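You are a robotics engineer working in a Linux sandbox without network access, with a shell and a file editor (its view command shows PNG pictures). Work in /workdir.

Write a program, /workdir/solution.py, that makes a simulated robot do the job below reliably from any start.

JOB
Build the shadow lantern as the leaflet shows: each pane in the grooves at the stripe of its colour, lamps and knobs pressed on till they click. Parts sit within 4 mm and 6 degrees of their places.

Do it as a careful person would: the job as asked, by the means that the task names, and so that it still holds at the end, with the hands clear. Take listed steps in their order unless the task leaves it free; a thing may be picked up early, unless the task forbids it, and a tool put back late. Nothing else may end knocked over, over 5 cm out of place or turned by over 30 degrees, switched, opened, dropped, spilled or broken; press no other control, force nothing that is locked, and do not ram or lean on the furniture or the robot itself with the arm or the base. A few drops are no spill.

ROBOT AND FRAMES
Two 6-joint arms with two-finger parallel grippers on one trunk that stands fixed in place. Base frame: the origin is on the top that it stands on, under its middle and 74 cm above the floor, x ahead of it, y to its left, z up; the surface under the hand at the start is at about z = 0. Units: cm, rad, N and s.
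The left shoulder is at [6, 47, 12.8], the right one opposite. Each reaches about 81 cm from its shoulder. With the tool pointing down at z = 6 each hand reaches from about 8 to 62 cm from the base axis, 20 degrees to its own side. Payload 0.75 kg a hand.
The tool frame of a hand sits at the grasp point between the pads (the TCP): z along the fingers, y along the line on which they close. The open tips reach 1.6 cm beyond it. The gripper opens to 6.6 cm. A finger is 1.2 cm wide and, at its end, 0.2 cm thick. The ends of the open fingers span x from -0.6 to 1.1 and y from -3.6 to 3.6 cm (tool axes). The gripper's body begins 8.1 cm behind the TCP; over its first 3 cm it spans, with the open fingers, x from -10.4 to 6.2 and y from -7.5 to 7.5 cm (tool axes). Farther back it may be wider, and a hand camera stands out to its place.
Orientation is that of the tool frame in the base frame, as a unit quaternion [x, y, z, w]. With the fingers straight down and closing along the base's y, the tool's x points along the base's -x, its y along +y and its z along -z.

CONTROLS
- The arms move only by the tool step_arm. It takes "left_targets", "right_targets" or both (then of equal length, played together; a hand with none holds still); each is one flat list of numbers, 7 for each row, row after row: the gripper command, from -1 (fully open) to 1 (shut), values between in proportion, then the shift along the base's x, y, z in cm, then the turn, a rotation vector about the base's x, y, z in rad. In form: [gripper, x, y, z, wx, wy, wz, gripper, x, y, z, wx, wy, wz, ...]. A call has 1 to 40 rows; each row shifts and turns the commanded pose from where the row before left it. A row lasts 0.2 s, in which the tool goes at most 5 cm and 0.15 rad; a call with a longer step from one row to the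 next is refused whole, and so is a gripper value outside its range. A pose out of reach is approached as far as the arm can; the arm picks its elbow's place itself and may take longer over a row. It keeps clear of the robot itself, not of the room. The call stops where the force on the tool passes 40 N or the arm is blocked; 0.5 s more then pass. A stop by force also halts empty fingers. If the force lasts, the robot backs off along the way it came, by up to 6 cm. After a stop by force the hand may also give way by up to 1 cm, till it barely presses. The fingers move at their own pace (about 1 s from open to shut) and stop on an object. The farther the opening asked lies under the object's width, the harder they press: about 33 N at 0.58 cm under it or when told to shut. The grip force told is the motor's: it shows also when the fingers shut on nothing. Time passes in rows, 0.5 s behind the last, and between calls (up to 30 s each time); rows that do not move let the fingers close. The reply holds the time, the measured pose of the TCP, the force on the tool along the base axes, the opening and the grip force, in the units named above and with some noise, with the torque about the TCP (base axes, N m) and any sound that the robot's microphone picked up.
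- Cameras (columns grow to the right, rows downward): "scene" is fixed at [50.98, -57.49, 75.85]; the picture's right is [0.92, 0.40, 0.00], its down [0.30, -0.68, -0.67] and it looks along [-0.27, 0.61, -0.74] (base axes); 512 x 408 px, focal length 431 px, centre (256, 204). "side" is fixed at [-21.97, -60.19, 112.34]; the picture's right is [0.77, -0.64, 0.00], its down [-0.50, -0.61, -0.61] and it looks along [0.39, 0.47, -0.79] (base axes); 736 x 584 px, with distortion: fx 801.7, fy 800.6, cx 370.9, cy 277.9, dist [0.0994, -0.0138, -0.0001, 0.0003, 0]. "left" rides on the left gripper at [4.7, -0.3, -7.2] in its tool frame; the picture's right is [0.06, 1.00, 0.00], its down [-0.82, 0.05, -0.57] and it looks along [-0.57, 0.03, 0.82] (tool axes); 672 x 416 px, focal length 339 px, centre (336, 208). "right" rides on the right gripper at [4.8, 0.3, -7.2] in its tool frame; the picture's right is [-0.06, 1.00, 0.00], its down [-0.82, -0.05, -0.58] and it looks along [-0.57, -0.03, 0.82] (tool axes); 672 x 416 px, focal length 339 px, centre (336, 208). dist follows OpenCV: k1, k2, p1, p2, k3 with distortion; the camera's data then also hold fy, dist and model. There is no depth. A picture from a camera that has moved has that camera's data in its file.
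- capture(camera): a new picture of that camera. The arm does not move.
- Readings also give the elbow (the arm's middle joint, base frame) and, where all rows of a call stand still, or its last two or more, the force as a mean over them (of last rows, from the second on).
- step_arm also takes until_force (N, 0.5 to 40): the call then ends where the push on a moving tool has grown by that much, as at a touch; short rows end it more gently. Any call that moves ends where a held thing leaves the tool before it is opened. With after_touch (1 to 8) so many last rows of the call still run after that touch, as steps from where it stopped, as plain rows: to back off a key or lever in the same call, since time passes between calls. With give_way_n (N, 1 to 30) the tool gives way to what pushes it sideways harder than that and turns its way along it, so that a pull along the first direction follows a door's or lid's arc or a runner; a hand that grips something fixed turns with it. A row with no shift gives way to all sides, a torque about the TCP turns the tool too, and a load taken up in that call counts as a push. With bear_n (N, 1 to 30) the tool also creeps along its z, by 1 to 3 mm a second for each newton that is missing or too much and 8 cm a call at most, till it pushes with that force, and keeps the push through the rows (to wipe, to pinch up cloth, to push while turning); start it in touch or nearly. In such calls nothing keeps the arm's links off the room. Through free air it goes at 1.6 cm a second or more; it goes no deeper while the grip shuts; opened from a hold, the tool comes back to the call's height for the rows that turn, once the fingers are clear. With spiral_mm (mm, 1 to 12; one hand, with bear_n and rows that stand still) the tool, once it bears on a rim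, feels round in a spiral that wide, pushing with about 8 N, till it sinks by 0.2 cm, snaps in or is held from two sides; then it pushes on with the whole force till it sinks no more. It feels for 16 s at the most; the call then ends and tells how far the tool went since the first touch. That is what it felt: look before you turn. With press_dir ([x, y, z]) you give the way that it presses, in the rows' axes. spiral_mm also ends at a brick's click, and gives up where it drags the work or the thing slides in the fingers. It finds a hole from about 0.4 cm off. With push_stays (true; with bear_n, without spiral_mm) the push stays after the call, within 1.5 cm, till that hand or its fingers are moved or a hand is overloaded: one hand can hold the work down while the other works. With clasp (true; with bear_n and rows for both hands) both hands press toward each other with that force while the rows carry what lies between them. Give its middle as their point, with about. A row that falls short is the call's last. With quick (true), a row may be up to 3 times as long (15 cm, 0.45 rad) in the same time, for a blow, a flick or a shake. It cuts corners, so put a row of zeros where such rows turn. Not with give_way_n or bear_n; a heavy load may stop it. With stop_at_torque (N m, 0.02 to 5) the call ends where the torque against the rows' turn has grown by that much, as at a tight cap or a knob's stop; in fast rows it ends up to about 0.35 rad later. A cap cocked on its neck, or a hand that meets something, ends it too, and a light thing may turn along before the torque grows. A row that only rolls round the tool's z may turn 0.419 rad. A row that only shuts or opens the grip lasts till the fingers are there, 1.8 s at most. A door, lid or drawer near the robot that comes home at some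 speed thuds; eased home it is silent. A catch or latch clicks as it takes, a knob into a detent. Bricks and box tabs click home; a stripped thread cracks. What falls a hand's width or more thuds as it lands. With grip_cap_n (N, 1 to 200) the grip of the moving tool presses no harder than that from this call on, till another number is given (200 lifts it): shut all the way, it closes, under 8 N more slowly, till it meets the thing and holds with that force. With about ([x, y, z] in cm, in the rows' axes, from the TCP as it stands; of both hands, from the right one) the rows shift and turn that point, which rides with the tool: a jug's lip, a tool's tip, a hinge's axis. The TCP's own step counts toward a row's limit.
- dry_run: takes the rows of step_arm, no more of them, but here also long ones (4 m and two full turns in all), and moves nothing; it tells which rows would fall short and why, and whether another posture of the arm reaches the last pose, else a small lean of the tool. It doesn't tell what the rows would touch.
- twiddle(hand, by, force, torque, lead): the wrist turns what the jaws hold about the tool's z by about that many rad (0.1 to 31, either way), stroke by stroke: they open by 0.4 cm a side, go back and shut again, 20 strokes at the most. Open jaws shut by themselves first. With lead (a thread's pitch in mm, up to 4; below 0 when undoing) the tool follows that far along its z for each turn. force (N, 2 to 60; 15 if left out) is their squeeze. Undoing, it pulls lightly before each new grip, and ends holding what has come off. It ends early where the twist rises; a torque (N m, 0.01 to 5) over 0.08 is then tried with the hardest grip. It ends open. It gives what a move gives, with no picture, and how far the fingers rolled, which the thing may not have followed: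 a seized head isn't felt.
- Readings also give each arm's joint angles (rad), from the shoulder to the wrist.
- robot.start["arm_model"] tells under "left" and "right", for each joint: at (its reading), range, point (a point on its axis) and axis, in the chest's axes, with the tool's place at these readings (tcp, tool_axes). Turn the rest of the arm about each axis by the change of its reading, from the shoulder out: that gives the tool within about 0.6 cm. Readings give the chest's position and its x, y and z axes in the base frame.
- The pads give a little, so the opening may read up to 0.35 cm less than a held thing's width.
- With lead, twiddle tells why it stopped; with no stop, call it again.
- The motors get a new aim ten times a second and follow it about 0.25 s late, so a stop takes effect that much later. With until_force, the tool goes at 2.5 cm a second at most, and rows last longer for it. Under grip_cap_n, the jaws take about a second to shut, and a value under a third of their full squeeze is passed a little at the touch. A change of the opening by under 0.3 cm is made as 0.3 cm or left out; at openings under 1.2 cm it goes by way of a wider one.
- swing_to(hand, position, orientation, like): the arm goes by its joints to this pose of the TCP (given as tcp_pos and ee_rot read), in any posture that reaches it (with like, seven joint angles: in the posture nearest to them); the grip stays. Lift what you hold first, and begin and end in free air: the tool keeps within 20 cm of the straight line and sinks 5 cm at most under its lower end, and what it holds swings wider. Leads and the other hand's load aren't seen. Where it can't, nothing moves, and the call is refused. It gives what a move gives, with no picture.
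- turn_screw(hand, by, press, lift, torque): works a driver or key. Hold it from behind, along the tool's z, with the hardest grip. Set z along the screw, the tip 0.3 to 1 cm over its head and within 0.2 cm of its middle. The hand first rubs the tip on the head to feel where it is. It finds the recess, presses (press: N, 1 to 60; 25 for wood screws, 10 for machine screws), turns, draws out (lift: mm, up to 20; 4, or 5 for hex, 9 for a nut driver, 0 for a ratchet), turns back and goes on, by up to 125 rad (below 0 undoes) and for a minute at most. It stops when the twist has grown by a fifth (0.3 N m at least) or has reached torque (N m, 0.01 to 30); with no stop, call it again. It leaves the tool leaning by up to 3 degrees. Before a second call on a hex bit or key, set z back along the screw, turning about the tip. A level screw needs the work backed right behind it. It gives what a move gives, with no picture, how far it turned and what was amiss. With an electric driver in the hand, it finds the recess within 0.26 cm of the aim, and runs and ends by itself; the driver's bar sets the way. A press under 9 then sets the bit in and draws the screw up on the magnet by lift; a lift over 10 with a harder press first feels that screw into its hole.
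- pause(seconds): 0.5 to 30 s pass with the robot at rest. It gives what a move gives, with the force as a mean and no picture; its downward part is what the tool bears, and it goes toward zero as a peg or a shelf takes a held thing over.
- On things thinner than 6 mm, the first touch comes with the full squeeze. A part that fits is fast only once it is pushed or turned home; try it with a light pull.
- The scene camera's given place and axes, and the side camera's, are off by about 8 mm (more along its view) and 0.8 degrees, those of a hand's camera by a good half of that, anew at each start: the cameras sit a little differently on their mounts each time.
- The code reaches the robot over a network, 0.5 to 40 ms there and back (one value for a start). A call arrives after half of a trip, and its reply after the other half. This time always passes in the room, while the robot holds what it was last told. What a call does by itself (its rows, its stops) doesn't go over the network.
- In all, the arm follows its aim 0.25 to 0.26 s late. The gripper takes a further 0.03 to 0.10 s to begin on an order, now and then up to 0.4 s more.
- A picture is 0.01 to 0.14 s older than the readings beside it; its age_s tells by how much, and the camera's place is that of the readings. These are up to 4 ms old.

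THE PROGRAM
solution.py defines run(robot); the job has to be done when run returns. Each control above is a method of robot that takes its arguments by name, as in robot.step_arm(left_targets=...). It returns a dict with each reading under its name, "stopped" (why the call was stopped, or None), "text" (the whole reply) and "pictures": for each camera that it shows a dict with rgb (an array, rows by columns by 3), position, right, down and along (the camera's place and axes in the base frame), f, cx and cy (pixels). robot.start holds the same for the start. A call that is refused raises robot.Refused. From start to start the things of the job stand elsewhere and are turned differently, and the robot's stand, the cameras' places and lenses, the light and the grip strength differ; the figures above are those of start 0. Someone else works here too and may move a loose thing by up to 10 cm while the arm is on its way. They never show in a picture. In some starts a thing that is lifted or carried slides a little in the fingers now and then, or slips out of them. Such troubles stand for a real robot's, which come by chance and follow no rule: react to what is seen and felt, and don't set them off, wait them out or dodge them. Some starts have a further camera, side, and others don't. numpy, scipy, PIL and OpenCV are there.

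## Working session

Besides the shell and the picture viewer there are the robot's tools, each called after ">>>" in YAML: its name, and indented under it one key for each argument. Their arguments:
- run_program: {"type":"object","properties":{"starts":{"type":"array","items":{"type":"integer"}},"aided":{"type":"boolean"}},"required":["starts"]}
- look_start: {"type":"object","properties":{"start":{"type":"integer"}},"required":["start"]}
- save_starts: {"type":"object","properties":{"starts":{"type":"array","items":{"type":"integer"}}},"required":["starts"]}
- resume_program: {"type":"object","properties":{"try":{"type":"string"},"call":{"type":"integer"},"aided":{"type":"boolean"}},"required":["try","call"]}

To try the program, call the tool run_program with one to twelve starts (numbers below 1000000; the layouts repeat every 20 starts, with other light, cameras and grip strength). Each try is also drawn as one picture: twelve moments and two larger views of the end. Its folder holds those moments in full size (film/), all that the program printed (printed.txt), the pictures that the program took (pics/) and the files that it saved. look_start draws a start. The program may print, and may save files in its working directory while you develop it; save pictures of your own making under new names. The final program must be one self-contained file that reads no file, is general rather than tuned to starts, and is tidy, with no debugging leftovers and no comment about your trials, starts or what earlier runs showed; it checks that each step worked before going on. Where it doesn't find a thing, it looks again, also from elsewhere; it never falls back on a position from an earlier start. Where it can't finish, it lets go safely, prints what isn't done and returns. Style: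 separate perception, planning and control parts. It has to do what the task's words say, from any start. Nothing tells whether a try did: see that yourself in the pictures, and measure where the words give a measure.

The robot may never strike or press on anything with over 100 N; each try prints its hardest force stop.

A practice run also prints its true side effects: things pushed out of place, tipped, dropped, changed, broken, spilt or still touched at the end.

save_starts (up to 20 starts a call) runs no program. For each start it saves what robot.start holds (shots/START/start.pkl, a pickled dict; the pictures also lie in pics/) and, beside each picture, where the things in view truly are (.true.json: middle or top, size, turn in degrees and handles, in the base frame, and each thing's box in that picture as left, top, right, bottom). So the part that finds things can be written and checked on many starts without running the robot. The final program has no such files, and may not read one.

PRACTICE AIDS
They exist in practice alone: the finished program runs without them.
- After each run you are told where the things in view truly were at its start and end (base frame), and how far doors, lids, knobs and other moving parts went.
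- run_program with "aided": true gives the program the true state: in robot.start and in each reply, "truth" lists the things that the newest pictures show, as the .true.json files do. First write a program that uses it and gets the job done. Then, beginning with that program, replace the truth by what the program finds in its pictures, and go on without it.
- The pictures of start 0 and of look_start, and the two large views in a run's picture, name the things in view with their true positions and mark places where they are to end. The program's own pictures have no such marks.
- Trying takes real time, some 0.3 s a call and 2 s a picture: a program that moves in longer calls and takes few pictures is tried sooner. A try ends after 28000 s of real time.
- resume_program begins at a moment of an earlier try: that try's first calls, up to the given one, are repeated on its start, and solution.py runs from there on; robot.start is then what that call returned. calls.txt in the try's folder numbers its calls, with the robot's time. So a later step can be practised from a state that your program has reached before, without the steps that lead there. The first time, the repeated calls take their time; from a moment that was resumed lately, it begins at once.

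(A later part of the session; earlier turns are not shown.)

```bash
cd /workdir && cat src/l_job.py src/j_survey.py
```

```text
# ======================================================================================
# The job: the leaflet's steps, and what to do after a setback
# ======================================================================================

ATTEMPTS = 6


def persist(step, recover, failure):
    """Tries a step, and again after a recovery whenever there is a setback."""
    for attempt in range(ATTEMPTS):
        try:
            if attempt:
                recover()
            return step()
        except Setback as setback:
            print(f"Setback: {setback}.")
            print("!!", setback, "call", CALLS())  # DBG
    raise Setback(failure)


class Builder(Fitter):
    """Works through the leaflet."""

    def __init__(self, robot):
        super().__init__(robot)
        self.plan, self.seated, self.memory = None, [], None

    def agenda(self):
        """The seats in the leaflet's order; within a step, the far ones first."""
        base = self.scene.base.T
        return [task for step in LEAFLET for task in
                sorted(step, key=lambda task: -np.linalg.norm((base @ task[1])[:3, 3] - SHOULDERS[task[0].hand]))]

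    def unseated(self, kind):
        return [thing for thing in self.scene.things if thing.kind is kind and thing not in self.seated]

    def fetch(self, kind, seat):
        """Takes up a part for a seat; one that sits amiss on the base goes before those in store."""
        self.plan, parts = None, self.unseated(kind)
        if not parts:
            raise Setback(f"no {kind.name} has been found")
        self.plan = plan_move(self.scene, [part for part in parts if part.mounted] or parts, seat)
        print(kind.name, self.plan.arm.hand, "tilt %.0f cost %.1f" % (np.degrees(np.arccos(-self.plan.pinch[2, 2])), self.plan.cost), seat[:3, 3])  # DBG
        self.make_room(self.plan)
        self.take(self.plan)

    def install(self, kind, seat):
        self.memory = self.scene.belief.remember()
        if not (self.plan and (self.plan.part.held or self.plan.fulfilled)):
            self.fetch(kind, seat)
        if self.plan.part.held:
            self.seat(self.plan)
        self.confirm(self.plan)
        self.seated.append(self.plan.part)
        self.plan = None

    def note_fall(self, plan):
        """Enters a part that has left the fingers where it most likely came down."""
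        scene, part = self.scene, plan.part
        place, doubt = part.middle * (1, 1, 0), 0.6 * part.unrest
        if np.linalg.norm((part.T - plan.origin)[:2, 3]) < 2:
            scene.put(part, plan.origin, doubt)
        elif np.linalg.norm((part.T - mouth(scene, plan))[:2, 3]) < 2:
            scene.put(part, plan.seat, doubt * (0.4, 0.4, 1.5, 0.5, 0.5, 1), scene.base)
        else:
            scene.put(part, upright(*place[:2], TRAY / 2, yaw_of(part.T)), doubt)

    def rise(self, plan):
        """Draws the working hand out of whatever it is at, with the part if it still holds that."""
        scene, arm, part = self.scene, plan.arm, plan.part
        self.drives[arm].relax()
        if part.held and not self.gripping(plan):
            self.note_fall(plan)
        if part.held:
            rise = part.kind.clear - part.kind.entry + self.depth(plan) - 0.4
            near = np.linalg.norm((part.T - mouth(scene, plan))[:2, 3]) < 3
            rise = max(rise if near else plan.origin[2, 3] + plan.lift - part.T[2, 3], 0.5)
            inward = -heading(bearing(arm, part.middle))
            ways = (shifted(arm.pose(), rise * (UP + share * inward)) for share in (0, 0.3, 0.8))
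            self.drives[arm].line(arm.pose(self.reach(arm, *ways)), pace=0.7, free=False)
        elif Space(scene, arm).clearance(arm.q) < ROOM:
            self.drives[arm].fingers(max(arm.gap, part.kind.release))
            self.back_off(arm)

    def put_back(self, plan):
        """Sets the held part down where it was taken."""
        arm, drive, part = plan.arm, self.drives[plan.arm], plan.part
        places = [plan.origin @ inverse(grip) for grip in (part.on_parent, plan.grip)]
        tool = arm.pose(self.reach(arm, *places))
        self.go(arm, self.reach(arm, shifted(tool, (plan.lift + 1) * UP)))
        for rise in np.arange(plan.lift, -0.6, -0.3):
            drive.line(shifted(tool, rise * UP), pace=0.5, free=False, slack=False)
            if arm.pose()[2, 3] > tool[2, 3] + rise + 0.35:
                break
        self.let_go(plan)
        self.scene.put(part, plan.origin, spread(0.25, 0.1, 1, 3))
        self.back_off(arm)

    def track_down(self, thing, arms):
        """Makes sure where a thing is, at its known place or elsewhere; says whether it was found."""
        found = self.inspect(arms[:1], thing)
        if thing.mounted and not (found and thing.sits_right):
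            views = (view for view in CLOSE_VIEWS if self.face(arms[0], thing.middle, [view]))
            shots = [self.scene.photograph(arms[0]) for _ in itertools.islice(views, 2)]
            found |= self.scene.regain(thing, shots)
        found = found or self.seek(thing, arms)
        self.rest(arms[0])
        return found

    def regroup(self, kind):
        """After a setback: draws the arms back and makes sure of the base and of the part."""
        scene, plan = self.scene, self.plan
        if plan:
            self.rise(plan)
        free = [arm for arm in self.nearer_first(scene.base) if not scene.on(arm)]
        for arm in sorted(self.drives, key=lambda arm: plan is not None and arm is plan.arm):
            self.rest(arm)
        for arm in free:
            self.drives[arm].fingers(OPEN)
        scene.belief.recall(self.memory)
        for arm in self.drives:
            arm.wander(3)
        if not self.track_down(scene.base, free):
            raise Setback("the base is nowhere to be seen")
        if plan and plan.part.held:
            scene.belief.loosen(plan.part.pose, SLIDE)
            self.look(plan, [plan.arm], [plan.part])
            if not (kind in LOOSE and plan.askew):
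                return
            self.put_back(plan)
        parts = [plan.part] if plan else self.unseated(kind)
        for thing in [part.parent for part in parts if part.parent and not part.mounted][:1] + parts:
            if not self.track_down(thing, self.nearer_first(thing)):
                if thing.kind not in LOOSE or thing.mounted:
                    raise Setback(f"the {thing.kind.name} is nowhere to be seen")
                scene.forget(thing)
                self.plan = None
        for arm in filter(self.missing, self.drives):
            self.scan(arm)
            self.rest(arm)

    def release(self):
        if self.plan:
            self.rise(self.plan)
            if self.plan.part.held:
                self.put_back(self.plan)

    def stand_down(self):
        """Lets go of what is still held and takes the hands clear."""
        for step in [self.release, *(partial(self.rest, arm) for arm in self.drives)] * 2:
            try:
                step()
            except Setback as setback:
                print(f"Setback: {setback}.")

    def build(self):
        try:
            persist(self.survey, self.stand_down, "the kit could not be surveyed")
            for kind, seat in self.agenda():
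                persist(partial(self.install, kind, seat), partial(self.regroup, kind),
                        f"the {kind.name} could not be seated")
        except Setback as setback:
            left = [kind.name for step in LEAFLET for kind, _ in step]
            for part in self.seated:
                left.remove(part.kind.name)
            print(f"Not finished: {setback}. Still to be seated: {', '.join(left)}.")
        else:
            print("The lantern is built.")
        self.stand_down()


def run(robot):
    Builder(robot).build()


# ======================================================================================
# Control 2: looking around
# ======================================================================================

# Viewpoints as (swing, tilt, distance); the swing is outward for positive values.
BASE_VIEWS = [(0, 5, 34), (50, 22, 37), (-35, 8, 34), (80, 5, 33), (0, 25, 38), (25, 12, 35)]
TRAY_VIEWS = {  # each with its target
    "right": [((20, -24, 2), 20, 5, 32), ((16, -32, 2), 30, 0, 32), ((30, -32, 2), -45, 10, 33),
              ((35, -22, 4), 45, 10, 32), ((26, -22, 2), -50, 10, 33)],
    "left": [((22, 26, 2), 0, 5, 32), ((16, 32, 2), 30, 0, 32), ((18, 24, 2), -60, 0, 35),
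             ((24, 16, 2), 45, 10, 33), ((37, 20, 4), 45, 15, 34), ((34, 18, 3), -30, 10, 33)]}
CLOSE_VIEWS = [(25, 15, 27), (-25, 15, 27), (0, 30, 32), (50, 30, 32)]
REST_VIEWS = [(0, 28, 43), (20, 25, 43), (0, 20, 45), (40, 20, 45)]
PARKED = np.array([0.3, -0.7, 2.0, 0, 1.3, 0])
STANDS = (PANE_RACK, POST_RACK, SPINDLE_BLOCK)
LOOSE = {DRUM: 1, FRAME: 1, WHEEL: 1, LAMP: 2, KNOB: 4}


class Surveyor:
    """Moves the cameras about to find the base and the parts."""

    def __init__(self, robot):
        self.scene = Scene(robot)
        arms = list(self.scene.arms.values())
        self.drives = {arm: Drive(robot, arm, arms) for arm in arms}

    def try_going(self, arm, q):
        """Takes an arm to a posture if there is a free way; says whether there was one."""
        path = Space(self.scene, arm).route(q)
        if path and np.abs(q - arm.q).max() > 0.01:
            arm.trail += [arm.q, *path[:-1]]
            self.drives[arm].follow(path)
        if not path: print("  no way", arm.hand, arm.q, q)  # DBG
        return bool(path)

    def go(self, arm, q):
        if not self.try_going(arm, q):
            raise Setback(f"the {arm.hand} arm has no free way")

    def face(self, arm, target, views):
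        """Brings the camera to the first of these viewpoints that is free; says whether there was one."""
        space, outward = Space(self.scene, arm), -np.sign(SHOULDERS[arm.hand][1])
        for swing, tilt, distance in views:
            q = viewpoint(arm, np.array(target, float), outward * swing, tilt, distance)
            if q is not None and space.clearance(q) >= ROOM and self.try_going(arm, q):
                return True
        return False

    def site(self):
        base = self.scene.base
        return base.middle if base else np.append(np.mean(AREAS["base"], 1), DECK)

    def rest(self, arm):
        """Draws an arm back to its own side, from where it overlooks the base."""
        if not self.face(arm, self.site(), REST_VIEWS):
            raise Setback(f"the {arm.hand} arm cannot draw back")

    def park(self, arm):
        """Draws an arm so far out that the other one can work on its side."""
        self.go(arm, PARKED * (np.sign(-SHOULDERS[arm.hand][1]), 1, 1, 1, 1, 1))

    def sight(self, arms, thing):
        """Looks for a thing, with what it stands on or bears, about where it was; gives the sighting."""
        scene, root = self.scene, thing.parent or thing
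        group = [root] + scene.on(root)
        scene.belief.loosen(root.pose, spread(0.15, 0.03, 0.2, 0.6))
        for member in group[1:] if root is not scene.base else ():
            scene.belief.loosen(member.pose, spread(0.03, 0.02, 0.4, 0.4))
        method = partial(search_with_jumps, {thing.pose: SLIP, root.pose: SHOVE})
        found = scene.study([scene.photograph(arm) for arm in arms], group, method)
        print("  spot", *[arm.hand for arm in arms], thing.kind.name, [np.round(v, 2).tolist() for v in found.values()], thing.middle)  # DBG
        if thing is root:
            return pooled(found.values())
        sighting = found.pop(thing)
        borne_out = convincing(found.values()) if root is scene.base else not refuting(found.values())
        return sighting if borne_out else (0.0, 0)

    def inspect(self, arms, thing, *sightings):
        """Looks for a thing at its known place from one side after another, till all sightings together are sure."""
        bar = (CLEAR, 55) if thing.loose else (SEEN, 30)
        for arm, view in itertools.product(arms, CLOSE_VIEWS):
            if not convincing(sightings, *bar) and self.face(arm, thing.middle, [view]):
                sightings += (self.sight([arm], thing),)
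        return convincing(sightings, *bar)

    def nearer_first(self, thing):
        return sorted(self.drives, key=lambda arm: np.linalg.norm(thing.middle - SHOULDERS[arm.hand]))

    def overlook(self, arm, places):
        """Shots of these places from high up, each from two sides."""
        return [self.scene.photograph(arm) for swing, tilt in ((25, 8), (-25, 18)) for place in places
                if self.face(arm, place, [(swing, tilt, 35), (0, tilt + 10, 40), (2 * swing, 0, 33)])]

    def seek(self, thing, arms):
        """Searches ever wider around its last place for a thing that is no longer there."""
        scene, place = self.scene, thing.middle * (1, 1, 0)
        scene.surveyed = False
        try:
            for reach, arm in itertools.product((12, 20), arms):
                way = reach * heading(bearing(arm, place))
                shots = self.overlook(arm, [place + share * way for share in (-0.6, 0, 0.6)])
                found = any(scene.relocate(thing, double, shots + self.overlook(arm, [double.middle]))
                            for double in scene.guesses(thing, shots, reach)[:3])
                self.rest(arm)
                if found:
                    return True
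            return False
        finally:
            scene.surveyed = True

    def calibrate(self, arm):
        """Learns the arm's errors from the base and the fingers as its camera sees them."""
        scene, sightings, method = self.scene, 0, partial(search_from, arm.mount, MOUNT_DEPTHS)
        for view in BASE_VIEWS:
            if sightings < 3 and self.face(arm, self.site(), [view]):
                shots = [scene.photograph(arm)]
                found = scene.study(shots, [arm], method)  # DBG
                print(arm.hand, "fingers", np.round(found[arm], 2), twist_between(arm.nominal_mount, arm.mount.T))  # DBG
                if found[arm][0] >= SEEN:  # ALT if scene.study(shots, [arm], method)[arm][0] >= SEEN:
                    method = Fit
                if scene.base is None:
                    sightings += scene.find_base(shots) is not None
                else:
                    found = scene.study(shots, [scene.base], search)[scene.base]
                    print(arm.hand, "base", np.round(found, 2))  # DBG
                    sightings += found[0] >= SEEN
        if sightings < 2:
            raise Setback(f"the {arm.hand} camera does not find the base")

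    def missing(self, arm):
        kinds = [thing.kind for thing in self.scene.things]
        lacking = {kind: count - kinds.count(kind) for kind, count in {**dict.fromkeys(STANDS, 1), **LOOSE}.items()}
        return {kind: count for kind, count in lacking.items() if kind.hand == arm.hand and count > 0}

    def scan(self, arm):
        """Looks over the arm's side, again from elsewhere while something is missing."""
        scene, shots, area = self.scene, [], AREAS[arm.hand]
        for turn in (0, 30, -25):
            if not self.missing(arm):
                break
            shots = shots[-6:] + [scene.photograph(arm) for target, swing, tilt, distance in TRAY_VIEWS[arm.hand]
                                  if self.face(arm, target, [(swing + turn, tilt, distance), (turn, 5, distance + 2)])]
            for kind, count in self.missing(arm).items():
                if kind in STANDS:
                    scene.find_stand(kind, shots, area)
                else:
                    scene.find(kind, shots, scene.before_leaflet(area), count)

    def survey(self):
        scene = self.scene
        for hand in ("right", "left"):
            arm = scene.arms[hand]
            self.rest(scene.other(arm))
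            self.calibrate(arm)
            self.scan(arm)
        scene.surveyed = True
```

```bash
cd /workdir && cat src/a_geometry.py src/b_shapes.py src/c_parts.py
```

```text
"""Builds the shadow lantern in the leaflet's order.

Perception fits the edges of the kit's parts to the hand cameras' pictures, together with the errors of both arms.
Planning chooses grasps, free routes and viewpoints. Control lowers each part into its seat after the other hand's
camera has measured it there, presses lamps and knobs till they click, and checks each step before the next.
"""

import copy
import heapq
import itertools
from contextlib import contextmanager
from dataclasses import dataclass, field, replace
from functools import lru_cache, partial

import cv2
import numpy as np
from scipy.spatial import ConvexHull
from scipy.spatial.transform import Rotation

# ======================================================================================
# Geometry: rigid transforms are 4 x 4 matrices; lengths are in cm, angles in rad
# ======================================================================================

DEG = np.pi / 180
UP = np.array([0.0, 0.0, 1.0])


def rot(vector):
    return cv2.Rodrigues(np.asarray(vector, float))[0]


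def rot_z(angle):
    c, s = np.cos(angle), np.sin(angle)
    return np.array([[c, -s, 0], [s, c, 0], [0, 0, 1]])


def rot_y(angle):
    c, s = np.cos(angle), np.sin(angle)
    return np.array([[c, 0, s], [0, 1, 0], [-s, 0, c]])


def rotvec(R):
    return Rotation.from_matrix(R).as_rotvec()


def rigid(R=None, p=(0, 0, 0)):
    T = np.eye(4)
    T[:3, :3] = np.eye(3) if R is None else R
    T[:3, 3] = p
    return T


def upright(x=0.0, y=0.0, z=0.0, yaw=0.0):
    return rigid(rot_z(yaw), (x, y, z))


def inverse(T):
    return rigid(T[:3, :3].T, -T[:3, :3].T @ T[:3, 3])


def apply(T, points):
    return np.asarray(points, float) @ T[:3, :3].T + T[:3, 3]


def nudged(T, twist):
    """T shifted and turned in its own axes."""
    return T @ rigid(rot(twist[3:]), twist[:3])


def twist_between(A, B):
    """The twist that takes A to B, in A's axes."""
    D = inverse(A) @ B
    return np.r_[D[:3, 3], rotvec(D[:3, :3])]


def shifted(T, shift):
    """T shifted in its parent's axes."""
    return rigid(None, shift) @ T


def yaw_of(T):
    return np.arctan2(T[1, 0] - T[0, 1], T[0, 0] + T[1, 1])


def lean_of(T):
    return np.arccos(np.clip(T[2, 2], -1, 1))


def wrapped(angle, period=2 * np.pi):
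    return (angle + period / 2) % period - period / 2


def unit(v):
    v = np.asarray(v, float)
    return v / (np.linalg.norm(v, axis=-1, keepdims=True) + 1e-12)


def heading(azimuth):
    return np.array([np.cos(azimuth), np.sin(azimuth), 0.0])


def adjoint(T):
    """Turns a twist in T's own axes into the same motion in its parent's."""
    R, (x, y, z) = T[:3, :3], T[:3, 3]
    return np.block([[R, np.array([[0, -z, y], [z, 0, -x], [-y, x, 0]]) @ R], [np.zeros((3, 3)), R]])


class Solid:
    """The convex hull of up to 24 points."""

    def __init__(self, points):
        hull = ConvexHull(np.array(points, float))
        self.corners = hull.points[hull.vertices]
        self.planes = hull.equations[np.unique(hull.equations.round(5), axis=0, return_index=True)[1]]
        on = np.abs(self.corners @ self.planes[:, :3].T + self.planes[:, 3]) < 1e-4
        ends = np.argwhere(np.triu(on.astype(int) @ on.T >= 2, 1))
        edges = self.corners[ends[:, 0]] - self.corners[ends[:, 1]]
        self.edges = self._distinct(edges[np.argsort(-np.linalg.norm(edges, axis=1))], 5)
        self.normals = self._distinct(self.planes[:, :3], 9)

    @staticmethod
    def _distinct(ways, count):
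        ways = unit(ways)
        return np.resize(ways[~np.triu(np.abs(ways @ ways.T) > 0.999, 1).any(0)], (count, 3))


class Hull:
    """Several solids, stacked for distance queries."""

    def __init__(self, corners, normals, edges):
        self.corners, self.normals, self.edges = corners, normals, edges
        self.low, self.high = corners.min(1), corners.max(1)

    @classmethod
    def of(cls, solids):
        return cls(np.array([np.resize(s.corners, (24, 3)) for s in solids]),
                   np.array([s.normals for s in solids]), np.array([s.edges for s in solids]))

    @classmethod
    def joined(cls, hulls):
        return cls(*(np.concatenate([getattr(h, name) for h in hulls]) for name in ("corners", "normals", "edges")))

    def at(self, T):
        return Hull(apply(T, self.corners), self.normals @ T[:3, :3].T, self.edges @ T[:3, :3].T)

    def distance(self, other, limit):
        """The gap to another hull by separating axes; gaps over the limit read as the limit."""
        apart = np.maximum(self.low[:, None] - other.high, other.low - self.high[:, None])
        i, j = np.nonzero(apart.max(2) < limit)
        if not len(i):
            return limit
        skew = np.cross(self.edges[i][:, :, None], other.edges[j][:, None]).reshape(len(i), -1, 3)
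        axes = np.concatenate([self.normals[i], other.normals[j], unit(skew + 1e-9)], 1).transpose(0, 2, 1)
        a, b = self.corners[i] @ axes, other.corners[j] @ axes
        gaps = np.maximum(a.min(1) - b.max(1), b.min(1) - a.max(1)).max(1)
        return min(limit, np.maximum(gaps, np.linalg.norm(apart[i, j].clip(0), axis=1) - 9 * (gaps < 0)).min())




# ======================================================================================
# Perception 1: shapes, as sampled edges and convex solids
# ======================================================================================

# How the inner side of an edge differs from the outer one: weights on log R, G, B, and on any change at all.
ANY, BRIGHT, DARK, RED, YELLOW, WARM, GOLD = range(7)
CONTRASTS = np.array([[0, 0, 0, 2], [1.4, 0.9, 0, 0], [-1.4, -0.9, 0, 0], [3, -3, 0, 0], [1, 2, -3, 0],
                      [3, 0, -3, 0], [1, 2, -3, 0.7]], np.float32)
EDGE_STEP = 0.2


class Shape:
    """Edges that show in pictures, and convex solids that hide what lies behind them."""

    def __init__(self, glossy=False):
        self.glossy, self.scale = glossy, np.ones(3)
        self.rows, self.cones, self.solids = [], [], []

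    def _edge(self, at, along, inward, face_a, face_b, kind, length):
        columns = [np.broadcast_to(np.asarray(c, float), np.shape(at)) for c in (at, along, inward, face_a, face_b)]
        self.rows.append(np.c_[np.hstack(columns), np.full(len(at), kind), np.full(len(at), length / len(at))])

    def line(self, a, b, face_a, face_b, kind, inward=None, step=EDGE_STEP):
        """An edge between two faces, seen where it is an outline; with one face, a marking."""
        a, b = np.array(a, float), np.array(b, float)
        length = np.linalg.norm(b - a)
        count = max(2, round(length / step))
        trim = min(0.1 / length, 0.2)
        at = a + np.linspace(trim, 1 - trim, count)[:, None] * (b - a)
        inward = -np.add(face_a, face_b) if inward is None else inward
        self._edge(at, unit(b - a), inward, face_a, face_b, kind, length)

    def patch(self, corners, face, kind, step=EDGE_STEP):
        corners = np.array(corners, float)
        for a, b in zip(corners, np.roll(corners, -1, 0)):
            self.line(a, b, face, face, kind, corners.mean(0) - (a + b) / 2, step)

    def flat_patch(self, x, y, z, half_x, half_y, kind):
        self.patch([(x + i * half_x, y + j * half_y, z) for i, j in ((1, 1), (-1, 1), (-1, -1), (1, -1))], UP, kind)

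    def ring(self, x, y, z, radius, face_a, face_b, kind, inward=None):
        """A level circle; its faces are given as (outward, upward) normals."""
        count = int(np.clip(round(radius * 6) * 6, 18, 90))
        angle = np.arange(count) * 2 * np.pi / count
        out = np.c_[np.cos(angle), np.sin(angle), 0 * angle]
        a, b = (face[0] * out + face[1] * UP for face in (face_a, face_b))
        if inward is None:
            inward = -out if np.allclose(face_a, face_b) else -(a + b)
        self._edge((x, y, z) + radius * out, np.cross(UP, out), inward, a, b, kind, 2 * np.pi * radius)

    def spot(self, x, y, z, radius, kind):
        self.ring(x, y, z, radius, (0, 1), (0, 1), kind)

    def band(self, low, high, radius, kind):
        for z, inward in ((low, UP), (high, -UP)):
            self.ring(0, 0, z, radius, (1, 0), (1, 0), kind, inward)

    def solid(self, points):
        self.solids.append(Solid(points))

    def box(self, low, high, kind=None, opaque=True, step=EDGE_STEP):
        ends = np.array([low, high], float)
        if opaque:
            self.solid(list(itertools.product(*ends.T)))
        if kind is None:
            return
        for axis, i, j in itertools.product(range(3), (0, 1), (0, 1)):
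            u, v = (axis + 1) % 3, (axis + 2) % 3
            a = ends[0].copy()
            a[u], a[v] = ends[i, u], ends[j, v]
            b = a.copy()
            b[axis] = ends[1, axis]
            self.line(a, b, np.eye(3)[u] * (2 * i - 1), np.eye(3)[v] * (2 * j - 1), kind, step=step)

    def turned(self, profile, kind, x=0.0, y=0.0, opaque=True):
        """A convex body of revolution with flat ends; the profile lists (radius, z) upward."""
        profile = np.array(profile, float)
        slopes = np.diff(profile, axis=0)
        faces = [(0, -1), *unit(np.c_[slopes[:, 1], -slopes[:, 0]]), (0, 1)]
        if kind is not None:
            for (radius, z), below, above in zip(profile, faces, faces[1:]):
                self.ring(x, y, z, radius, below, above, kind)
            self.cones += [(x, y, a, b, face, kind) for a, b, face in zip(profile, profile[1:], faces[1:])]
        if opaque:
            around = [1.04 * heading(k * np.pi / 4) for k in range(8)]
            self.solid([(x, y, z) + radius * way for radius, z in profile for way in around])

    def done(self):
        self.rows = np.vstack(self.rows) if self.rows else np.zeros((0, 17))
        self.corners = np.vstack([solid.corners for solid in self.solids])
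        self.hull = Hull.of(self.solids)
        return self

    @classmethod
    def joined(cls, placed):
        """One shape made of others, each upright in its place."""
        whole = cls()
        for shape, T in placed:
            ways = shape.rows[:, 3:15].reshape(-1, 3) @ T[:3, :3].T
            whole.rows.append(np.c_[apply(T, shape.rows[:, :3]), ways.reshape(-1, 12), shape.rows[:, 15:]])
            whole.cones += [(*apply(T, (x, y, 0))[:2], a + (0, T[2, 3]), b + (0, T[2, 3]), *rest)
                            for x, y, a, b, *rest in shape.cones]
            whole.solids += [Solid(apply(T, solid.corners)) for solid in shape.solids]
        return whole.done()

    def outline(self, eye):
        """Rows of (point, tangent, inward, kind, length) and whether each faces the eye."""
        rows, eye = self.rows, eye / self.scale
        sight = unit(eye - rows[:, :3])
        a, b = (rows[:, 9:12] * sight).sum(1), (rows[:, 12:15] * sight).sum(1)
        marking = (rows[:, 9:12] == rows[:, 12:15]).all(1)
        grazing = 0.2 if self.glossy else 0.03
        parts = [rows[:, [0, 1, 2, 3, 4, 5, 6, 7, 8, 15, 16]]]
        shown = [np.where(marking, a > 0.12, (np.minimum(a, b) < 0) & (np.maximum(a, b) > grazing))]
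        for x, y, low, high, face, kind in self.cones:
            to_eye = eye - (x, y, low[1])
            cosine = (face[0] * low[0] - face[1] * to_eye[2]) / (face[0] * np.hypot(*to_eye[:2]) + 1e-9)
            length = np.linalg.norm(high - low)
            count = max(2, round(length / EDGE_STEP))
            radius, z = (low + ((np.arange(count) + 0.5) / count)[:, None] * (high - low)).T
            for side in (1, -1):
                out = heading(np.arctan2(to_eye[1], to_eye[0]) + side * np.arccos(np.clip(cosine, -1, 1)))
                at = (x, y, 0) + np.outer(radius, out) + np.outer(z, UP)
                rest = np.r_[unit(at[-1] - at[0]), -out, kind, length / count]
                parts.append(np.c_[at, np.tile(rest, (count, 1))])
                shown.append(np.full(count, abs(cosine) < 0.95))
        return np.vstack(parts) * np.r_[self.scale, np.ones(8)], np.concatenate(shown)

    def squashed(self, share):
        """The shape pressed along its y to that share of its width."""
        shape = copy.copy(self)
        shape.scale = np.array([1 + 0.2 * (1 - share), share, 1])
        return shape


# ======================================================================================
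# Perception 2: the kit and the gripper
# ======================================================================================

DECK = 2.4     # the height of the base's top
CORNER = 4.91  # from the base's middle to a post's axis, along x and along y
CORNERS = [(x * CORNER, y * CORNER) for x, y in itertools.product((1, -1), repeat=2)]


def base_shape():
    """The plinth with its stripes, its sockets for the posts and the spindle, and its lamp holders."""
    shape = Shape(glossy=True)
    shape.box((-7, -7, 0.18), (7, 7, DECK), DARK, step=0.3)
    for side in (1, -1):
        shape.flat_patch(side * 6.18, 0, DECK, 0.58, 3.65, YELLOW)
        shape.flat_patch(0, side * 6.18, DECK, 3.65, 0.58, RED)
        shape.turned([(0.73, DECK), (0.73, 2.78)], BRIGHT, side * 1.76)
        shape.turned([(0.29, 2.78), (0.29, 3.8)], None, side * 1.76)
    for x, y in CORNERS:
        shape.flat_patch(x, y, DECK, 0.92, 0.92, DARK)
    shape.spot(0, 0, DECK, 0.6, DARK)
    return shape.done()


def lamp_shape():
    shape = Shape()
    shape.turned([(0.725, 0), (0.69, 2.55), (0.57, 2.76)], BRIGHT)
    shape.ring(0, 0, 1.34, 0.725, (1, 0), (1, 0), YELLOW, UP)
    return shape.done()


def wheel_shape():
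    """An open ring, and the hub with its bore."""
    shape = Shape()
    shape.turned([(2.81, 0), (2.81, 1.01)], YELLOW, opaque=False)
    shape.turned([(2.81, 0), (2.81, 0.85)], None)
    shape.ring(0, 0, 1.01, 2.81, (1, 0), (0, -1), ANY, -UP)
    for radius in (0.7, 0.31):
        shape.spot(0, 0, 1.13, radius, ANY)
    return shape.done()


def drum_shape():
    shape = Shape()
    shape.turned([(2.92, 0), (2.92, 6.4)], ANY)
    for low in (0.42, 5.61):
        shape.band(low, low + 0.38, 2.92, RED)
    shape.turned([(0.8, 6.4), (0.8, 7.0)], ANY)
    shape.spot(0, 0, 7.0, 0.3, DARK)
    return shape.done()


def spindle_shape():
    shape = Shape()
    shape.turned([(0.48, 0), (0.6, 0.12), (0.6, 10.56)], ANY)
    shape.turned([(0.25, 10.56), (0.25, 12.68), (0.15, 12.85)], ANY)
    return shape.done()


def post_shape():
    """A square bar with a groove in each face and a pin on top."""
    shape, half, top = Shape(glossy=True), 0.877, 12.68
    shape.box((-half, -half, 0), (half, half, top), RED)
    for k, side in itertools.product(range(4), (1, -1)):
        out, across = heading(k * np.pi / 2), side * heading((k + 1) * np.pi / 2)
        foot = half * out + 0.225 * across
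        shape.line(foot + 1.9 * UP, foot + top * UP, out, out, BRIGHT, across, 0.4)
    shape.turned([(0.3, top), (0.3, 14.52), (0.1, 14.85)], ANY)
    return shape.done()


def pane_shape(kind, print_kind):
    """A plate with five-petalled blossoms printed on both faces."""
    shape, skin, height = Shape(), 0.145, 10.72
    shape.box((-skin, -4.35, 0), (skin, 4.35, height), kind)
    blossoms = [(0, 0, 1, 30)] + [(2.43 * y, 3.755 * z, 0.3, 15) for y, z in itertools.product((1, -1), repeat=2)]
    for (y, z, scale, count), side in itertools.product(blossoms, (1, -1)):
        angle = np.arange(count) * 2 * np.pi / count
        off = wrapped(angle, 2 * np.pi / 5)
        radius = scale * (1.08 * np.cos(off) + np.sqrt(0.81 ** 2 - (1.08 * np.sin(off)) ** 2))
        outline = np.c_[0 * angle, radius * np.sin(angle), radius * np.cos(angle)]
        shape.patch(outline + (side * skin, y, z + height / 2), (side, 0, 0), print_kind)
    return shape.done()


def frame_shape():
    shape, outer, inner, top = Shape(glossy=True), 6.06, 3.9, 0.78
    shape.box((-outer, -outer, 0), (outer, outer, top), RED, opaque=False)
    for k in range(4):
        R = rot_z(k * np.pi / 2)
        shape.solid([R @ p for p in itertools.product((inner, outer), (-outer, outer), (0, top))])
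        for z, face in ((top, UP), (0, -UP)):
            shape.line(R @ (inner, -inner, z), R @ (inner, inner, z), face, -R[:, 0], RED)
        shape.spot(*R @ (4.9, 4.9, top), 0.355, DARK)
    return shape.done()


def knob_shape():
    shape = Shape()
    shape.turned([(0.74, 0), (0.74, 0.41)], GOLD)
    shape.turned([(0.66, 0.58), (0.85, 1.02), (0.85, 1.7), (0.58, 2.08), (0.1, 2.42)], GOLD, opaque=False)
    shape.turned([(0.78, 0.7), (0.78, 1.8), (0.2, 2.45)], None)
    return shape.done()


def block_shape(x, y, z):
    shape = Shape()
    shape.box((-x, -y, 0), (x, y, z), ANY, step=0.4)
    return shape.done()


def finger_shape(side):
    """A finger in the tool's frame, with its tip's inner face at y = 0."""
    shape = Shape()
    flip = np.array([1, side, 1])
    near, far = np.array([0.92, 0, 1.7]) * flip, np.array([-0.06, 0, 1.7]) * flip
    facing = unit((1, 0, -1.5))
    shape.line(near, far, facing, facing, DARK, -UP + side * np.array([0, 1, 0]), 0.1)
    shape.line(far, (-1.79, 0.476, -2.9) * flip, facing, facing, DARK, (0, side, 0))
    shape.line((0.92, 0.181, 1.7) * flip, (1.444, 1.31, -0.9) * flip, facing, facing, DARK, (0, -side, -1))
    shape.solid(np.array([(0.92, 0, 1.7), (-0.06, 0, 1.7), (0.92, 0.18, 1.7), (-0.06, 0.18, 1.7),
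                          (2.12, 0.6, -4.2), (2.12, 2.8, -4.2), (-2.28, 0.6, -4.2), (-2.28, 2.8, -4.2)]) * flip)
    shape.box(*np.sort(np.array([(-2.4, 0.2, -7.4), (2.4, 2.9, -3.9)]) * flip, 0))
    return shape.done()


def boxes_shape(*boxes):
    shape = Shape()
    for low, high in boxes:
        shape.box(low, high)
    return shape.done()


FINGERS = {side: finger_shape(side) for side in (1, -1)}
PALM = boxes_shape(((-2.2, -7.6, -10), (2.2, 7.6, -7.0)), ((-2.8, -2.9, -22.5), (3.2, 2.9, -10)),
                   ((2, -1.7, -9.8), (6.3, 1.7, -6.6)), ((-10.6, -2.6, -14.5), (-2.8, 2.6, -9.3)))
FOREARM = boxes_shape(((-2.8, -3.2, -33), (2.8, 3.2, 2)))
ELBOW = boxes_shape(((-8, -5.2, -8), (2.5, 5.2, 2.5)))
```

```bash
cd /workdir && cat src/d_fitting.py
```

```text
# ======================================================================================
# Perception 3: one joint belief about all poses, corrected by the edges in pictures
# ======================================================================================

JUMP_STRAIN = 15  # the chi-square beyond which a correction speaks for a jump


class Pose:
    """A link in a chain of rigid transforms."""

    def __init__(self, T):
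        self.T = self.mean = T


def composed(chain):
    T = np.eye(4)
    for pose in chain:
        T = T @ pose.T
    return T


def spread(shift, rise, lean, turn):
    """Standard deviations for a pose whose z is upright: cm, cm, degrees, degrees."""
    return np.array([shift, shift, rise, lean * DEG, lean * DEG, turn * DEG])


class Belief:
    """The uncertain poses, with the joint covariance of their twists."""

    def __init__(self):
        self.poses, self.cov = [], np.zeros((0, 0))

    def _span(self, pose):
        return 6 * self.poses.index(pose) + np.arange(6)

    def add(self, T, deviations):
        self.poses.append(Pose(T))
        self.cov = np.pad(self.cov, (0, 6))
        self.loosen(self.poses[-1], deviations)
        return self.poses[-1]

    def drop(self, pose):
        if pose in self.poses:
            span = self._span(pose)
            self.cov = np.delete(np.delete(self.cov, span, 0), span, 1)
            self.poses.remove(pose)

    def loosen(self, pose, deviations):
        span = self._span(pose)
        self.cov[span, span] += np.square(deviations)

    def sensitivity(self, viewer, chain):
        """How a chain's end moves against a viewer's, in its own axes, with all the twists."""
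        result = np.zeros((6, len(self.cov)))
        from_world = inverse(composed(chain))
        for poses, sign in ((chain, 1), (viewer, -1)):
            T = from_world
            for pose in poses:
                T = T @ pose.T
                if pose in self.poses:
                    result[:, self._span(pose)] += sign * adjoint(T)
        return result

    def try_out(self, twists):
        for pose, twist in zip(self.poses, np.reshape(twists, (-1, 6))):
            pose.T = nudged(pose.mean, twist)

    def revert(self):
        for pose in self.poses:
            pose.T = pose.mean

    def accept(self, fit):
        self.try_out(fit.twists)
        self.cov = self.informed(fit.information)
        for pose in self.poses:
            pose.mean = pose.T

    def informed(self, information):
        cov = np.linalg.solve(np.eye(len(self.cov)) + self.cov @ information, self.cov)
        return (cov + cov.T) / 2

    def remember(self):
        return {pose: pose.mean for pose in self.poses}, self.cov.copy()

    def recall(self, memory):
        """Forgets what has since been learnt about the poses in a memory; newer ones stay as they are."""
        means, cov = memory
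        kept = [pose for pose in means if pose in self.poses]
        then = np.concatenate([6 * list(means).index(pose) + np.arange(6) for pose in kept])
        now = np.concatenate([self._span(pose) for pose in kept])
        self.cov[now] = self.cov[:, now] = 0
        self.cov[np.ix_(now, now)] = cov[np.ix_(then, then)]
        for pose in kept:
            pose.T = pose.mean = means[pose]


class Item:
    """A shape at the end of a chain of poses. It is fitted, or it only hides others."""

    def __init__(self, shape, chain, fitted=True, margin=0.1, owner=None):
        self.shape, self.chain, self.fitted, self.margin, self.owner = shape, tuple(chain), fitted, margin, owner

    @property
    def T(self):
        return composed(self.chain)


class Shot:
    """A picture, the chain of poses that leads to its camera, and the items it may show."""

    def __init__(self, picture, chain, items=()):
        self.rgb = None
        if "rgb" in picture:
            self.rgb = np.asarray(picture["rgb"], np.float32)
            self.log = np.log(cv2.GaussianBlur(self.rgb, (0, 0), 1.3) + 14)
        self.focal, self.centre = picture["f"], np.array([picture["cx"], picture["cy"]]) - 0.5
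        self.size = 2 * self.centre + 1
        self.chain, self.items = tuple(chain), list(items)
        self.freeze()

    def freeze(self):
        """Notes where the camera and the items are by the present poses."""
        self.T = composed(self.chain)
        self.placed = {item: inverse(self.T) @ item.T for item in self.items}

    def pixels(self, seen):
        return seen[..., :2] / np.maximum(seen[..., 2:], 1e-3) * self.focal + self.centre

    def project(self, points):
        return self.pixels(apply(inverse(self.T), points))

    def inside(self, pixels, border=3):
        return ((pixels > border) & (pixels < self.size - 1 - border)).all(-1)

    def hidden(self, seen, owner=None):
        """Which of these points, in the camera's frame, lie behind some item."""
        result, ways = np.zeros(len(seen), bool), unit(seen)
        for item, T in self.placed.items():
            low, high = item.shape.hull.low.min(0), item.shape.hull.high.max(0)
            middle, bound = apply(T, (low + high) / 2), np.linalg.norm(high - low) / 2 + item.margin
            near = np.flatnonzero(~result & (middle @ middle - (ways @ middle) ** 2 < bound ** 2))
            rays, eye = seen[near] @ T[:3, :3], -T[:3, 3] @ T[:3, :3]
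            for solid in item.shape.solids if len(near) else ():
                planes = solid.planes
                room = (-0.05 if item is owner else item.margin) - planes[:, 3] - planes[:, :3] @ eye
                speed = rays @ planes[:, :3].T + 1e-12
                when = room / speed
                enter = np.where(speed < 0, when, 0).max(1)
                result[near[enter < np.where(speed > 0, when, 1).min(1).clip(max=1)]] = True
        return result


def sample(image, points):
    points = np.asarray(points, np.float32)
    return cv2.remap(image, points[..., 0], points[..., 1], cv2.INTER_LINEAR, borderMode=cv2.BORDER_REPLICATE)


class Contour:
    """The visible edge points of one item in one shot, and where the picture has them."""

    BIAS = np.array([0.35, 0.15, 0.15])  # px, common to all points: across the edges, rightward, downward

    def __init__(self, shot, item, gap=3.5, framed=True):
        self.shot, self.item = shot, item
        T = shot.placed[item]
        rows, shown = item.shape.outline(inverse(T)[:3, 3])
        seen = apply(T, rows[:, :3])
        pixel = shot.pixels(seen)
        along, inward = (shot.pixels(seen + 0.01 * rows[:, k:k + 3] @ T[:3, :3].T) - pixel for k in (3, 6))
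        length = np.linalg.norm(along, axis=1) * 100 * rows[:, 10]
        index = np.flatnonzero(shown & (seen[:, 2] > 2) & (shot.inside(pixel) | (not framed)))
        index = index[np.diff(np.cumsum(np.minimum(length[index], gap)) // gap, prepend=0) > 0]
        self.index = index = index[~shot.hidden(seen[index], item)]
        self.points, self.kind = rows[index, :3], rows[index, 9].astype(int)
        self.pixel, self.along = pixel[index], unit(along[index])
        normal = self.along[:, ::-1] * (1, -1)
        self.normal = normal * np.sign((normal * inward[index]).sum(1, keepdims=True) + 1e-12)
        self.target, self.quality = self.pixel, np.zeros(len(index))

    def __len__(self):
        return len(self.index)

    def contrast(self, inner, outer, gain=1.5):
        """How well the log colours on both sides suit each point's kind, from -1 to 1."""
        change, weights, gold = inner - outer, CONTRASTS[self.kind], self.kind == GOLD
        signed, loose = (change @ weights[:, :3, None])[..., 0], weights[:, 3] > 0
        signed[loose] = np.maximum(signed[loose], weights[loose, 3:] * np.linalg.norm(change[loose], axis=-1))
        signed[gold] *= np.clip((inner[gold] @ (1, 0, -1) - 0.35) / 0.3, 0, 1)
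        return np.tanh(signed * gain)

    def support(self, at, span):
        """The contrast found with the points at these pixels, given as points x trials x 2."""
        normal = span * self.normal[:, None]
        return self.contrast(sample(self.shot.log, at + normal), sample(self.shot.log, at - normal))

    def match(self, reach):
        """Finds the best edge across each point, within about reach pixels."""
        steps = np.arange(-np.ceil(reach) - 4, np.ceil(reach) + 5)
        across = self.pixel[:, None] + steps[:, None] * self.normal[:, None]
        colour = sum(sample(self.shot.rgb, across + k * self.along[:, None]) for k in (-1.5, -0.5, 0.5, 1.5)) / 4
        slope = np.linalg.norm(colour[:, 2:] - colour[:, :-2], axis=2) / 2
        before, peak, after = slope[:, :-2], slope[:, 1:-1], slope[:, 2:]
        log = np.log(colour + 14)
        quality = self.contrast((log[:, 3:-1] + log[:, 4:]) / 2, (log[:, 1:-3] + log[:, :-4]) / 2, 3).clip(0)
        quality *= (peak >= before) & (peak > after)
        quality *= np.clip((peak - 2) / 5, 0, 1)
        place = steps[2:-2] + 0.5 * (before - after) / np.minimum(before - 2 * peak + after, -1e-6)
        best = (quality * np.sqrt(peak) * np.exp(-np.minimum((place / reach) ** 2, 30))).argmax(1)
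        rows = np.arange(len(best))
        self.quality = quality[rows, best]
        self.target = self.pixel + (place[rows, best] * (self.quality > 0))[:, None] * self.normal

    def flow(self):
        """The derivatives of the points' pixels by the item's twist."""
        T = self.shot.placed[self.item]
        seen = apply(T, self.points)
        lens = np.zeros((len(seen), 2, 3))
        lens[:, 0, 0] = lens[:, 1, 1] = 1
        lens[:, :, 2] = -seen[:, :2] / seen[:, 2:]
        lens = lens @ T[:3, :3] * (self.shot.focal / seen[:, 2, None, None])
        return np.concatenate([lens, np.cross(self.points[:, None], lens)], 2)

    def misses(self):
        return ((self.target - self.shot.pixels(apply(self.shot.placed[self.item], self.points))) * self.normal).sum(1)

    def evidence(self, weight):
        """The information on the item's twist and the pull on it, less what a bias would explain."""
        slope = np.c_[np.einsum("nj,njk->nk", self.normal, self.flow()), np.ones(len(self)), self.normal]
        both = slope.T @ (weight[:, None] * np.c_[slope, self.misses()])
        both = both[:6] - both[:6, 6:9] @ np.linalg.solve(both[6:, 6:9] + np.diag(self.BIAS ** -2), both[6:])
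        return both[:, :6], both[:, 9]

    def hits(self):
        """For each point, how surely the picture has its edge where the fit puts it."""
        return np.minimum(self.quality * 2, 1) * (np.abs(self.misses()) < 1.4)


def contours_of(shots, gap=3.5):
    for shot in shots:
        shot.freeze()
    found = [Contour(shot, item, gap) for shot in shots for item in shot.items if item.fitted]
    return [contour for contour in found if len(contour) > 3]


class Fit:
    """Finds the twists that lay the items' edges on those in the shots; the belief stays as it is."""

    def __init__(self, belief, shots, reaches=(6, 3.5, 2, 1.5), twists=None):
        self.twists = np.zeros(len(belief.cov)) if twists is None else twists
        belief.try_out(self.twists)
        for reach in reaches:
            self.contours = contours_of(shots)
            links = [belief.sensitivity(c.shot.chain, c.item.chain) for c in self.contours]
            for contour in self.contours:
                contour.match(reach)
            for scale in (reach, reach / 2, max(reach / 3, 0.6)):
                self._step(belief, links, scale)
                for shot in shots:
                    shot.freeze()
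        self.hits = [contour.hits() for contour in self.contours]
        self.score = sum(hits.sum() for hits in self.hits) - self.strain
        belief.revert()

    def _step(self, belief, links, scale):
        count = len(self.twists)
        self.information, pull = np.zeros((count, count)), np.zeros(count)
        for contour, link in zip(self.contours, links):
            weight = contour.quality / (1 + (contour.misses() / scale) ** 2) ** 1.5 / max(scale, 0.8) ** 2
            information, push = contour.evidence(weight)
            self.information += link.T @ information @ link
            pull += link.T @ push
        force = np.linalg.solve(np.eye(count) + self.information @ belief.cov, pull + self.information @ self.twists)
        self.twists = belief.cov @ force
        self.strain = force @ self.twists
        belief.try_out(self.twists)

    def share(self, *owners):
        """The share of these owners' visible edge points that were found, and their count."""
        hits = np.concatenate([[]] + [h for c, h in zip(self.contours, self.hits) if c.item.owner in owners])
        return (hits.mean() if len(hits) else 0.0), len(hits)

    def share_beyond(self, pose):
        """The same for all that moves with a pose."""
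        return self.share(*[contour.item.owner for contour in self.contours if pose in contour.item.chain])


def search(belief, shots):
    """Like Fit, but first sweeps the poses over all that the belief allows."""
    contours = contours_of(shots, gap=8)
    if not contours:
        return Fit(belief, shots, (1.5,))
    values, vectors = np.linalg.eigh(belief.cov)
    root = vectors * np.sqrt(values.clip(0))
    flows = [c.flow() @ (belief.sensitivity(c.shot.chain, c.item.chain) @ root) for c in contours]
    across = np.concatenate([np.einsum("nj,njk->nk", c.normal, flow) for c, flow in zip(contours, flows)])
    _, sizes, ways = np.linalg.svd(across / np.sqrt(len(across)), full_matrices=False)
    sizes, ways = sizes[:4], ways[:4]
    pitch = 2.2
    while np.prod(2 * (3 * sizes // pitch) + 1) > 9000:
        pitch *= 1.1
    grid = [np.arange(-(3 * size // pitch), 3 * size // pitch + 1) * pitch / max(size, 1e-6) for size in sizes]
    trials = np.array(list(itertools.product(*grid)))
    trials = trials[np.linalg.norm(trials, axis=1) < 3.3]
    support = -0.5 * np.square(trials).sum(1)
    for contour, flow in zip(contours, flows):
        at = contour.pixel[:, None] + (flow @ ways.T @ trials.T).transpose(0, 2, 1)
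        support += (contour.support(at, max(2, pitch * 0.7)) * contour.shot.inside(at, 0)).sum(0)
    fits = []
    while len(fits) < 3 and np.isfinite(support.max()):
        k = support.argmax()
        fits.append(Fit(belief, shots, (max(5, pitch * 1.5), 3), root @ (ways.T @ trials[k])))
        taken = np.linalg.norm((trials - trials[k]) * sizes, axis=1) < 2.2 * pitch
        support[taken | (support < 0.7 * support[k])] = -np.inf
    return Fit(belief, shots, (3, 2, 1.5), max(fits, key=lambda fit: fit.score).twists)


def search_from(pose, twists, belief, shots):
    """Like search, but begun anew with one pose moved by each of these twists; the best beginning stays."""
    results = []
    for T in [nudged(pose.mean, twist) for twist in twists]:
        pose.T = pose.mean = T
        results.append((search(belief, shots), T))
    fit, pose.mean = max(results, key=lambda result: result[0].score)
    belief.revert()
    return fit


def search_with_jumps(jumps, belief, shots):
    """Like search, but where the shots speak for it, poses may have jumped: each by its deviations in jumps.

    A jump earns nothing by merely bringing more edges into view.
    """
    best = search(belief, shots)
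    for pose, deviations in jumps.items():
        share, points = best.share_beyond(pose)
        needed, cov = 7 + 0.06 * points, belief.cov.copy()
        if (1 - share) * points < needed and best.strain < JUMP_STRAIN:
            continue
        belief.loosen(pose, deviations)
        jumped = search(belief, shots)
        share, points_then = jumped.share_beyond(pose)
        gain = jumped.score - best.score - share * max(0, points_then - 1.15 * points)
        print("      jump%s %.0f/%.0f" % ("!" * int(gain > needed or min(gain, best.strain - jumped.strain) > JUMP_STRAIN), gain, needed), end="")  # DBG
        if gain > needed or min(gain, best.strain - jumped.strain) > JUMP_STRAIN:
            best = jumped
        else:
            belief.cov = cov
    return best


def sweep(shots, shape, rest, period, area, pitch):
    """Where in the area a shape may be in its resting pose, by the shots' edges: (x, y, yaw), the best first."""
    reach = np.linalg.norm(apply(rest, shape.corners)[:, :2], axis=1).max()
    yaws = np.linspace(0, period, int(period * reach / pitch / 1.3) + 1, endpoint=False)
    tile = int(8 / pitch)
    xs, ys = (low + pitch * np.arange(-((low - high) // (pitch * tile)) * tile) for low, high in area)
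    votes, counts = np.zeros((2, len(xs), len(ys), len(yaws)))
    for shot in shots:
        shot.freeze()
        rows, columns = np.mgrid[0:shot.size[1]:4, 0:shot.size[0]:4]
        rays = np.dstack([(np.dstack([columns, rows]) - shot.centre) / shot.focal, np.ones(rows.shape)])
        clear = ~shot.hidden(rays.reshape(-1, 3) * 14).reshape(rows.shape)
        clear = np.pad(clear[1:-1, 1:-1], 1).astype(np.float32)
        alone = copy.copy(shot)
        for i, j in itertools.product(range(0, len(xs), tile), range(0, len(ys), tile)):
            spots = np.array(list(itertools.product(xs[i:i + tile], ys[j:j + tile], [0])))
            middle = spots.mean(0)
            depth = apply(inverse(shot.T), middle)[2]
            if not 8 < depth < 60 or not shot.inside(shot.project(middle), -(4 + reach / 2) * shot.focal / depth):
                continue
            shifts = ((spots - middle) @ shot.T[:3, :3]).astype(np.float32)
            for k, yaw in enumerate(yaws):
                item = Item(shape, [Pose(upright(*middle, yaw) @ rest)])
                alone.items = [item]
                alone.freeze()
                contour = Contour(alone, item, max(0.25, reach / 6) * shot.focal / depth, framed=False)
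                if len(contour) < 4:
                    continue
                at = shot.pixels(apply(alone.placed[item], contour.points).astype(np.float32)[:, None] + shifts)
                shown = sample(clear, at / 4)
                support = contour.support(at, max(2.0, 0.7 * pitch * shot.focal / depth))
                votes[i:i + tile, j:j + tile, k] += (support * shown).mean(0).reshape(tile, tile)
                counts[i:i + tile, j:j + tile, k] += shown.mean(0).reshape(tile, tile)
    score = votes / (counts + 0.6) * np.outer(xs <= area[0][1], ys <= area[1][1])[..., None]
    for _ in range(12):
        i, j, k = np.unravel_index(score.argmax(), score.shape)
        if score[i, j, k] < 0.15:
            return
        yield xs[i], ys[j], yaws[k]
        near = np.hypot(*np.meshgrid(xs - xs[i], ys - ys[j], indexing="ij")) < max(1.0, reach / 4)
        score[near[:, :, None] & (np.abs(wrapped(yaws - yaws[k], period or 1)) < 15 * DEG)] = 0
```

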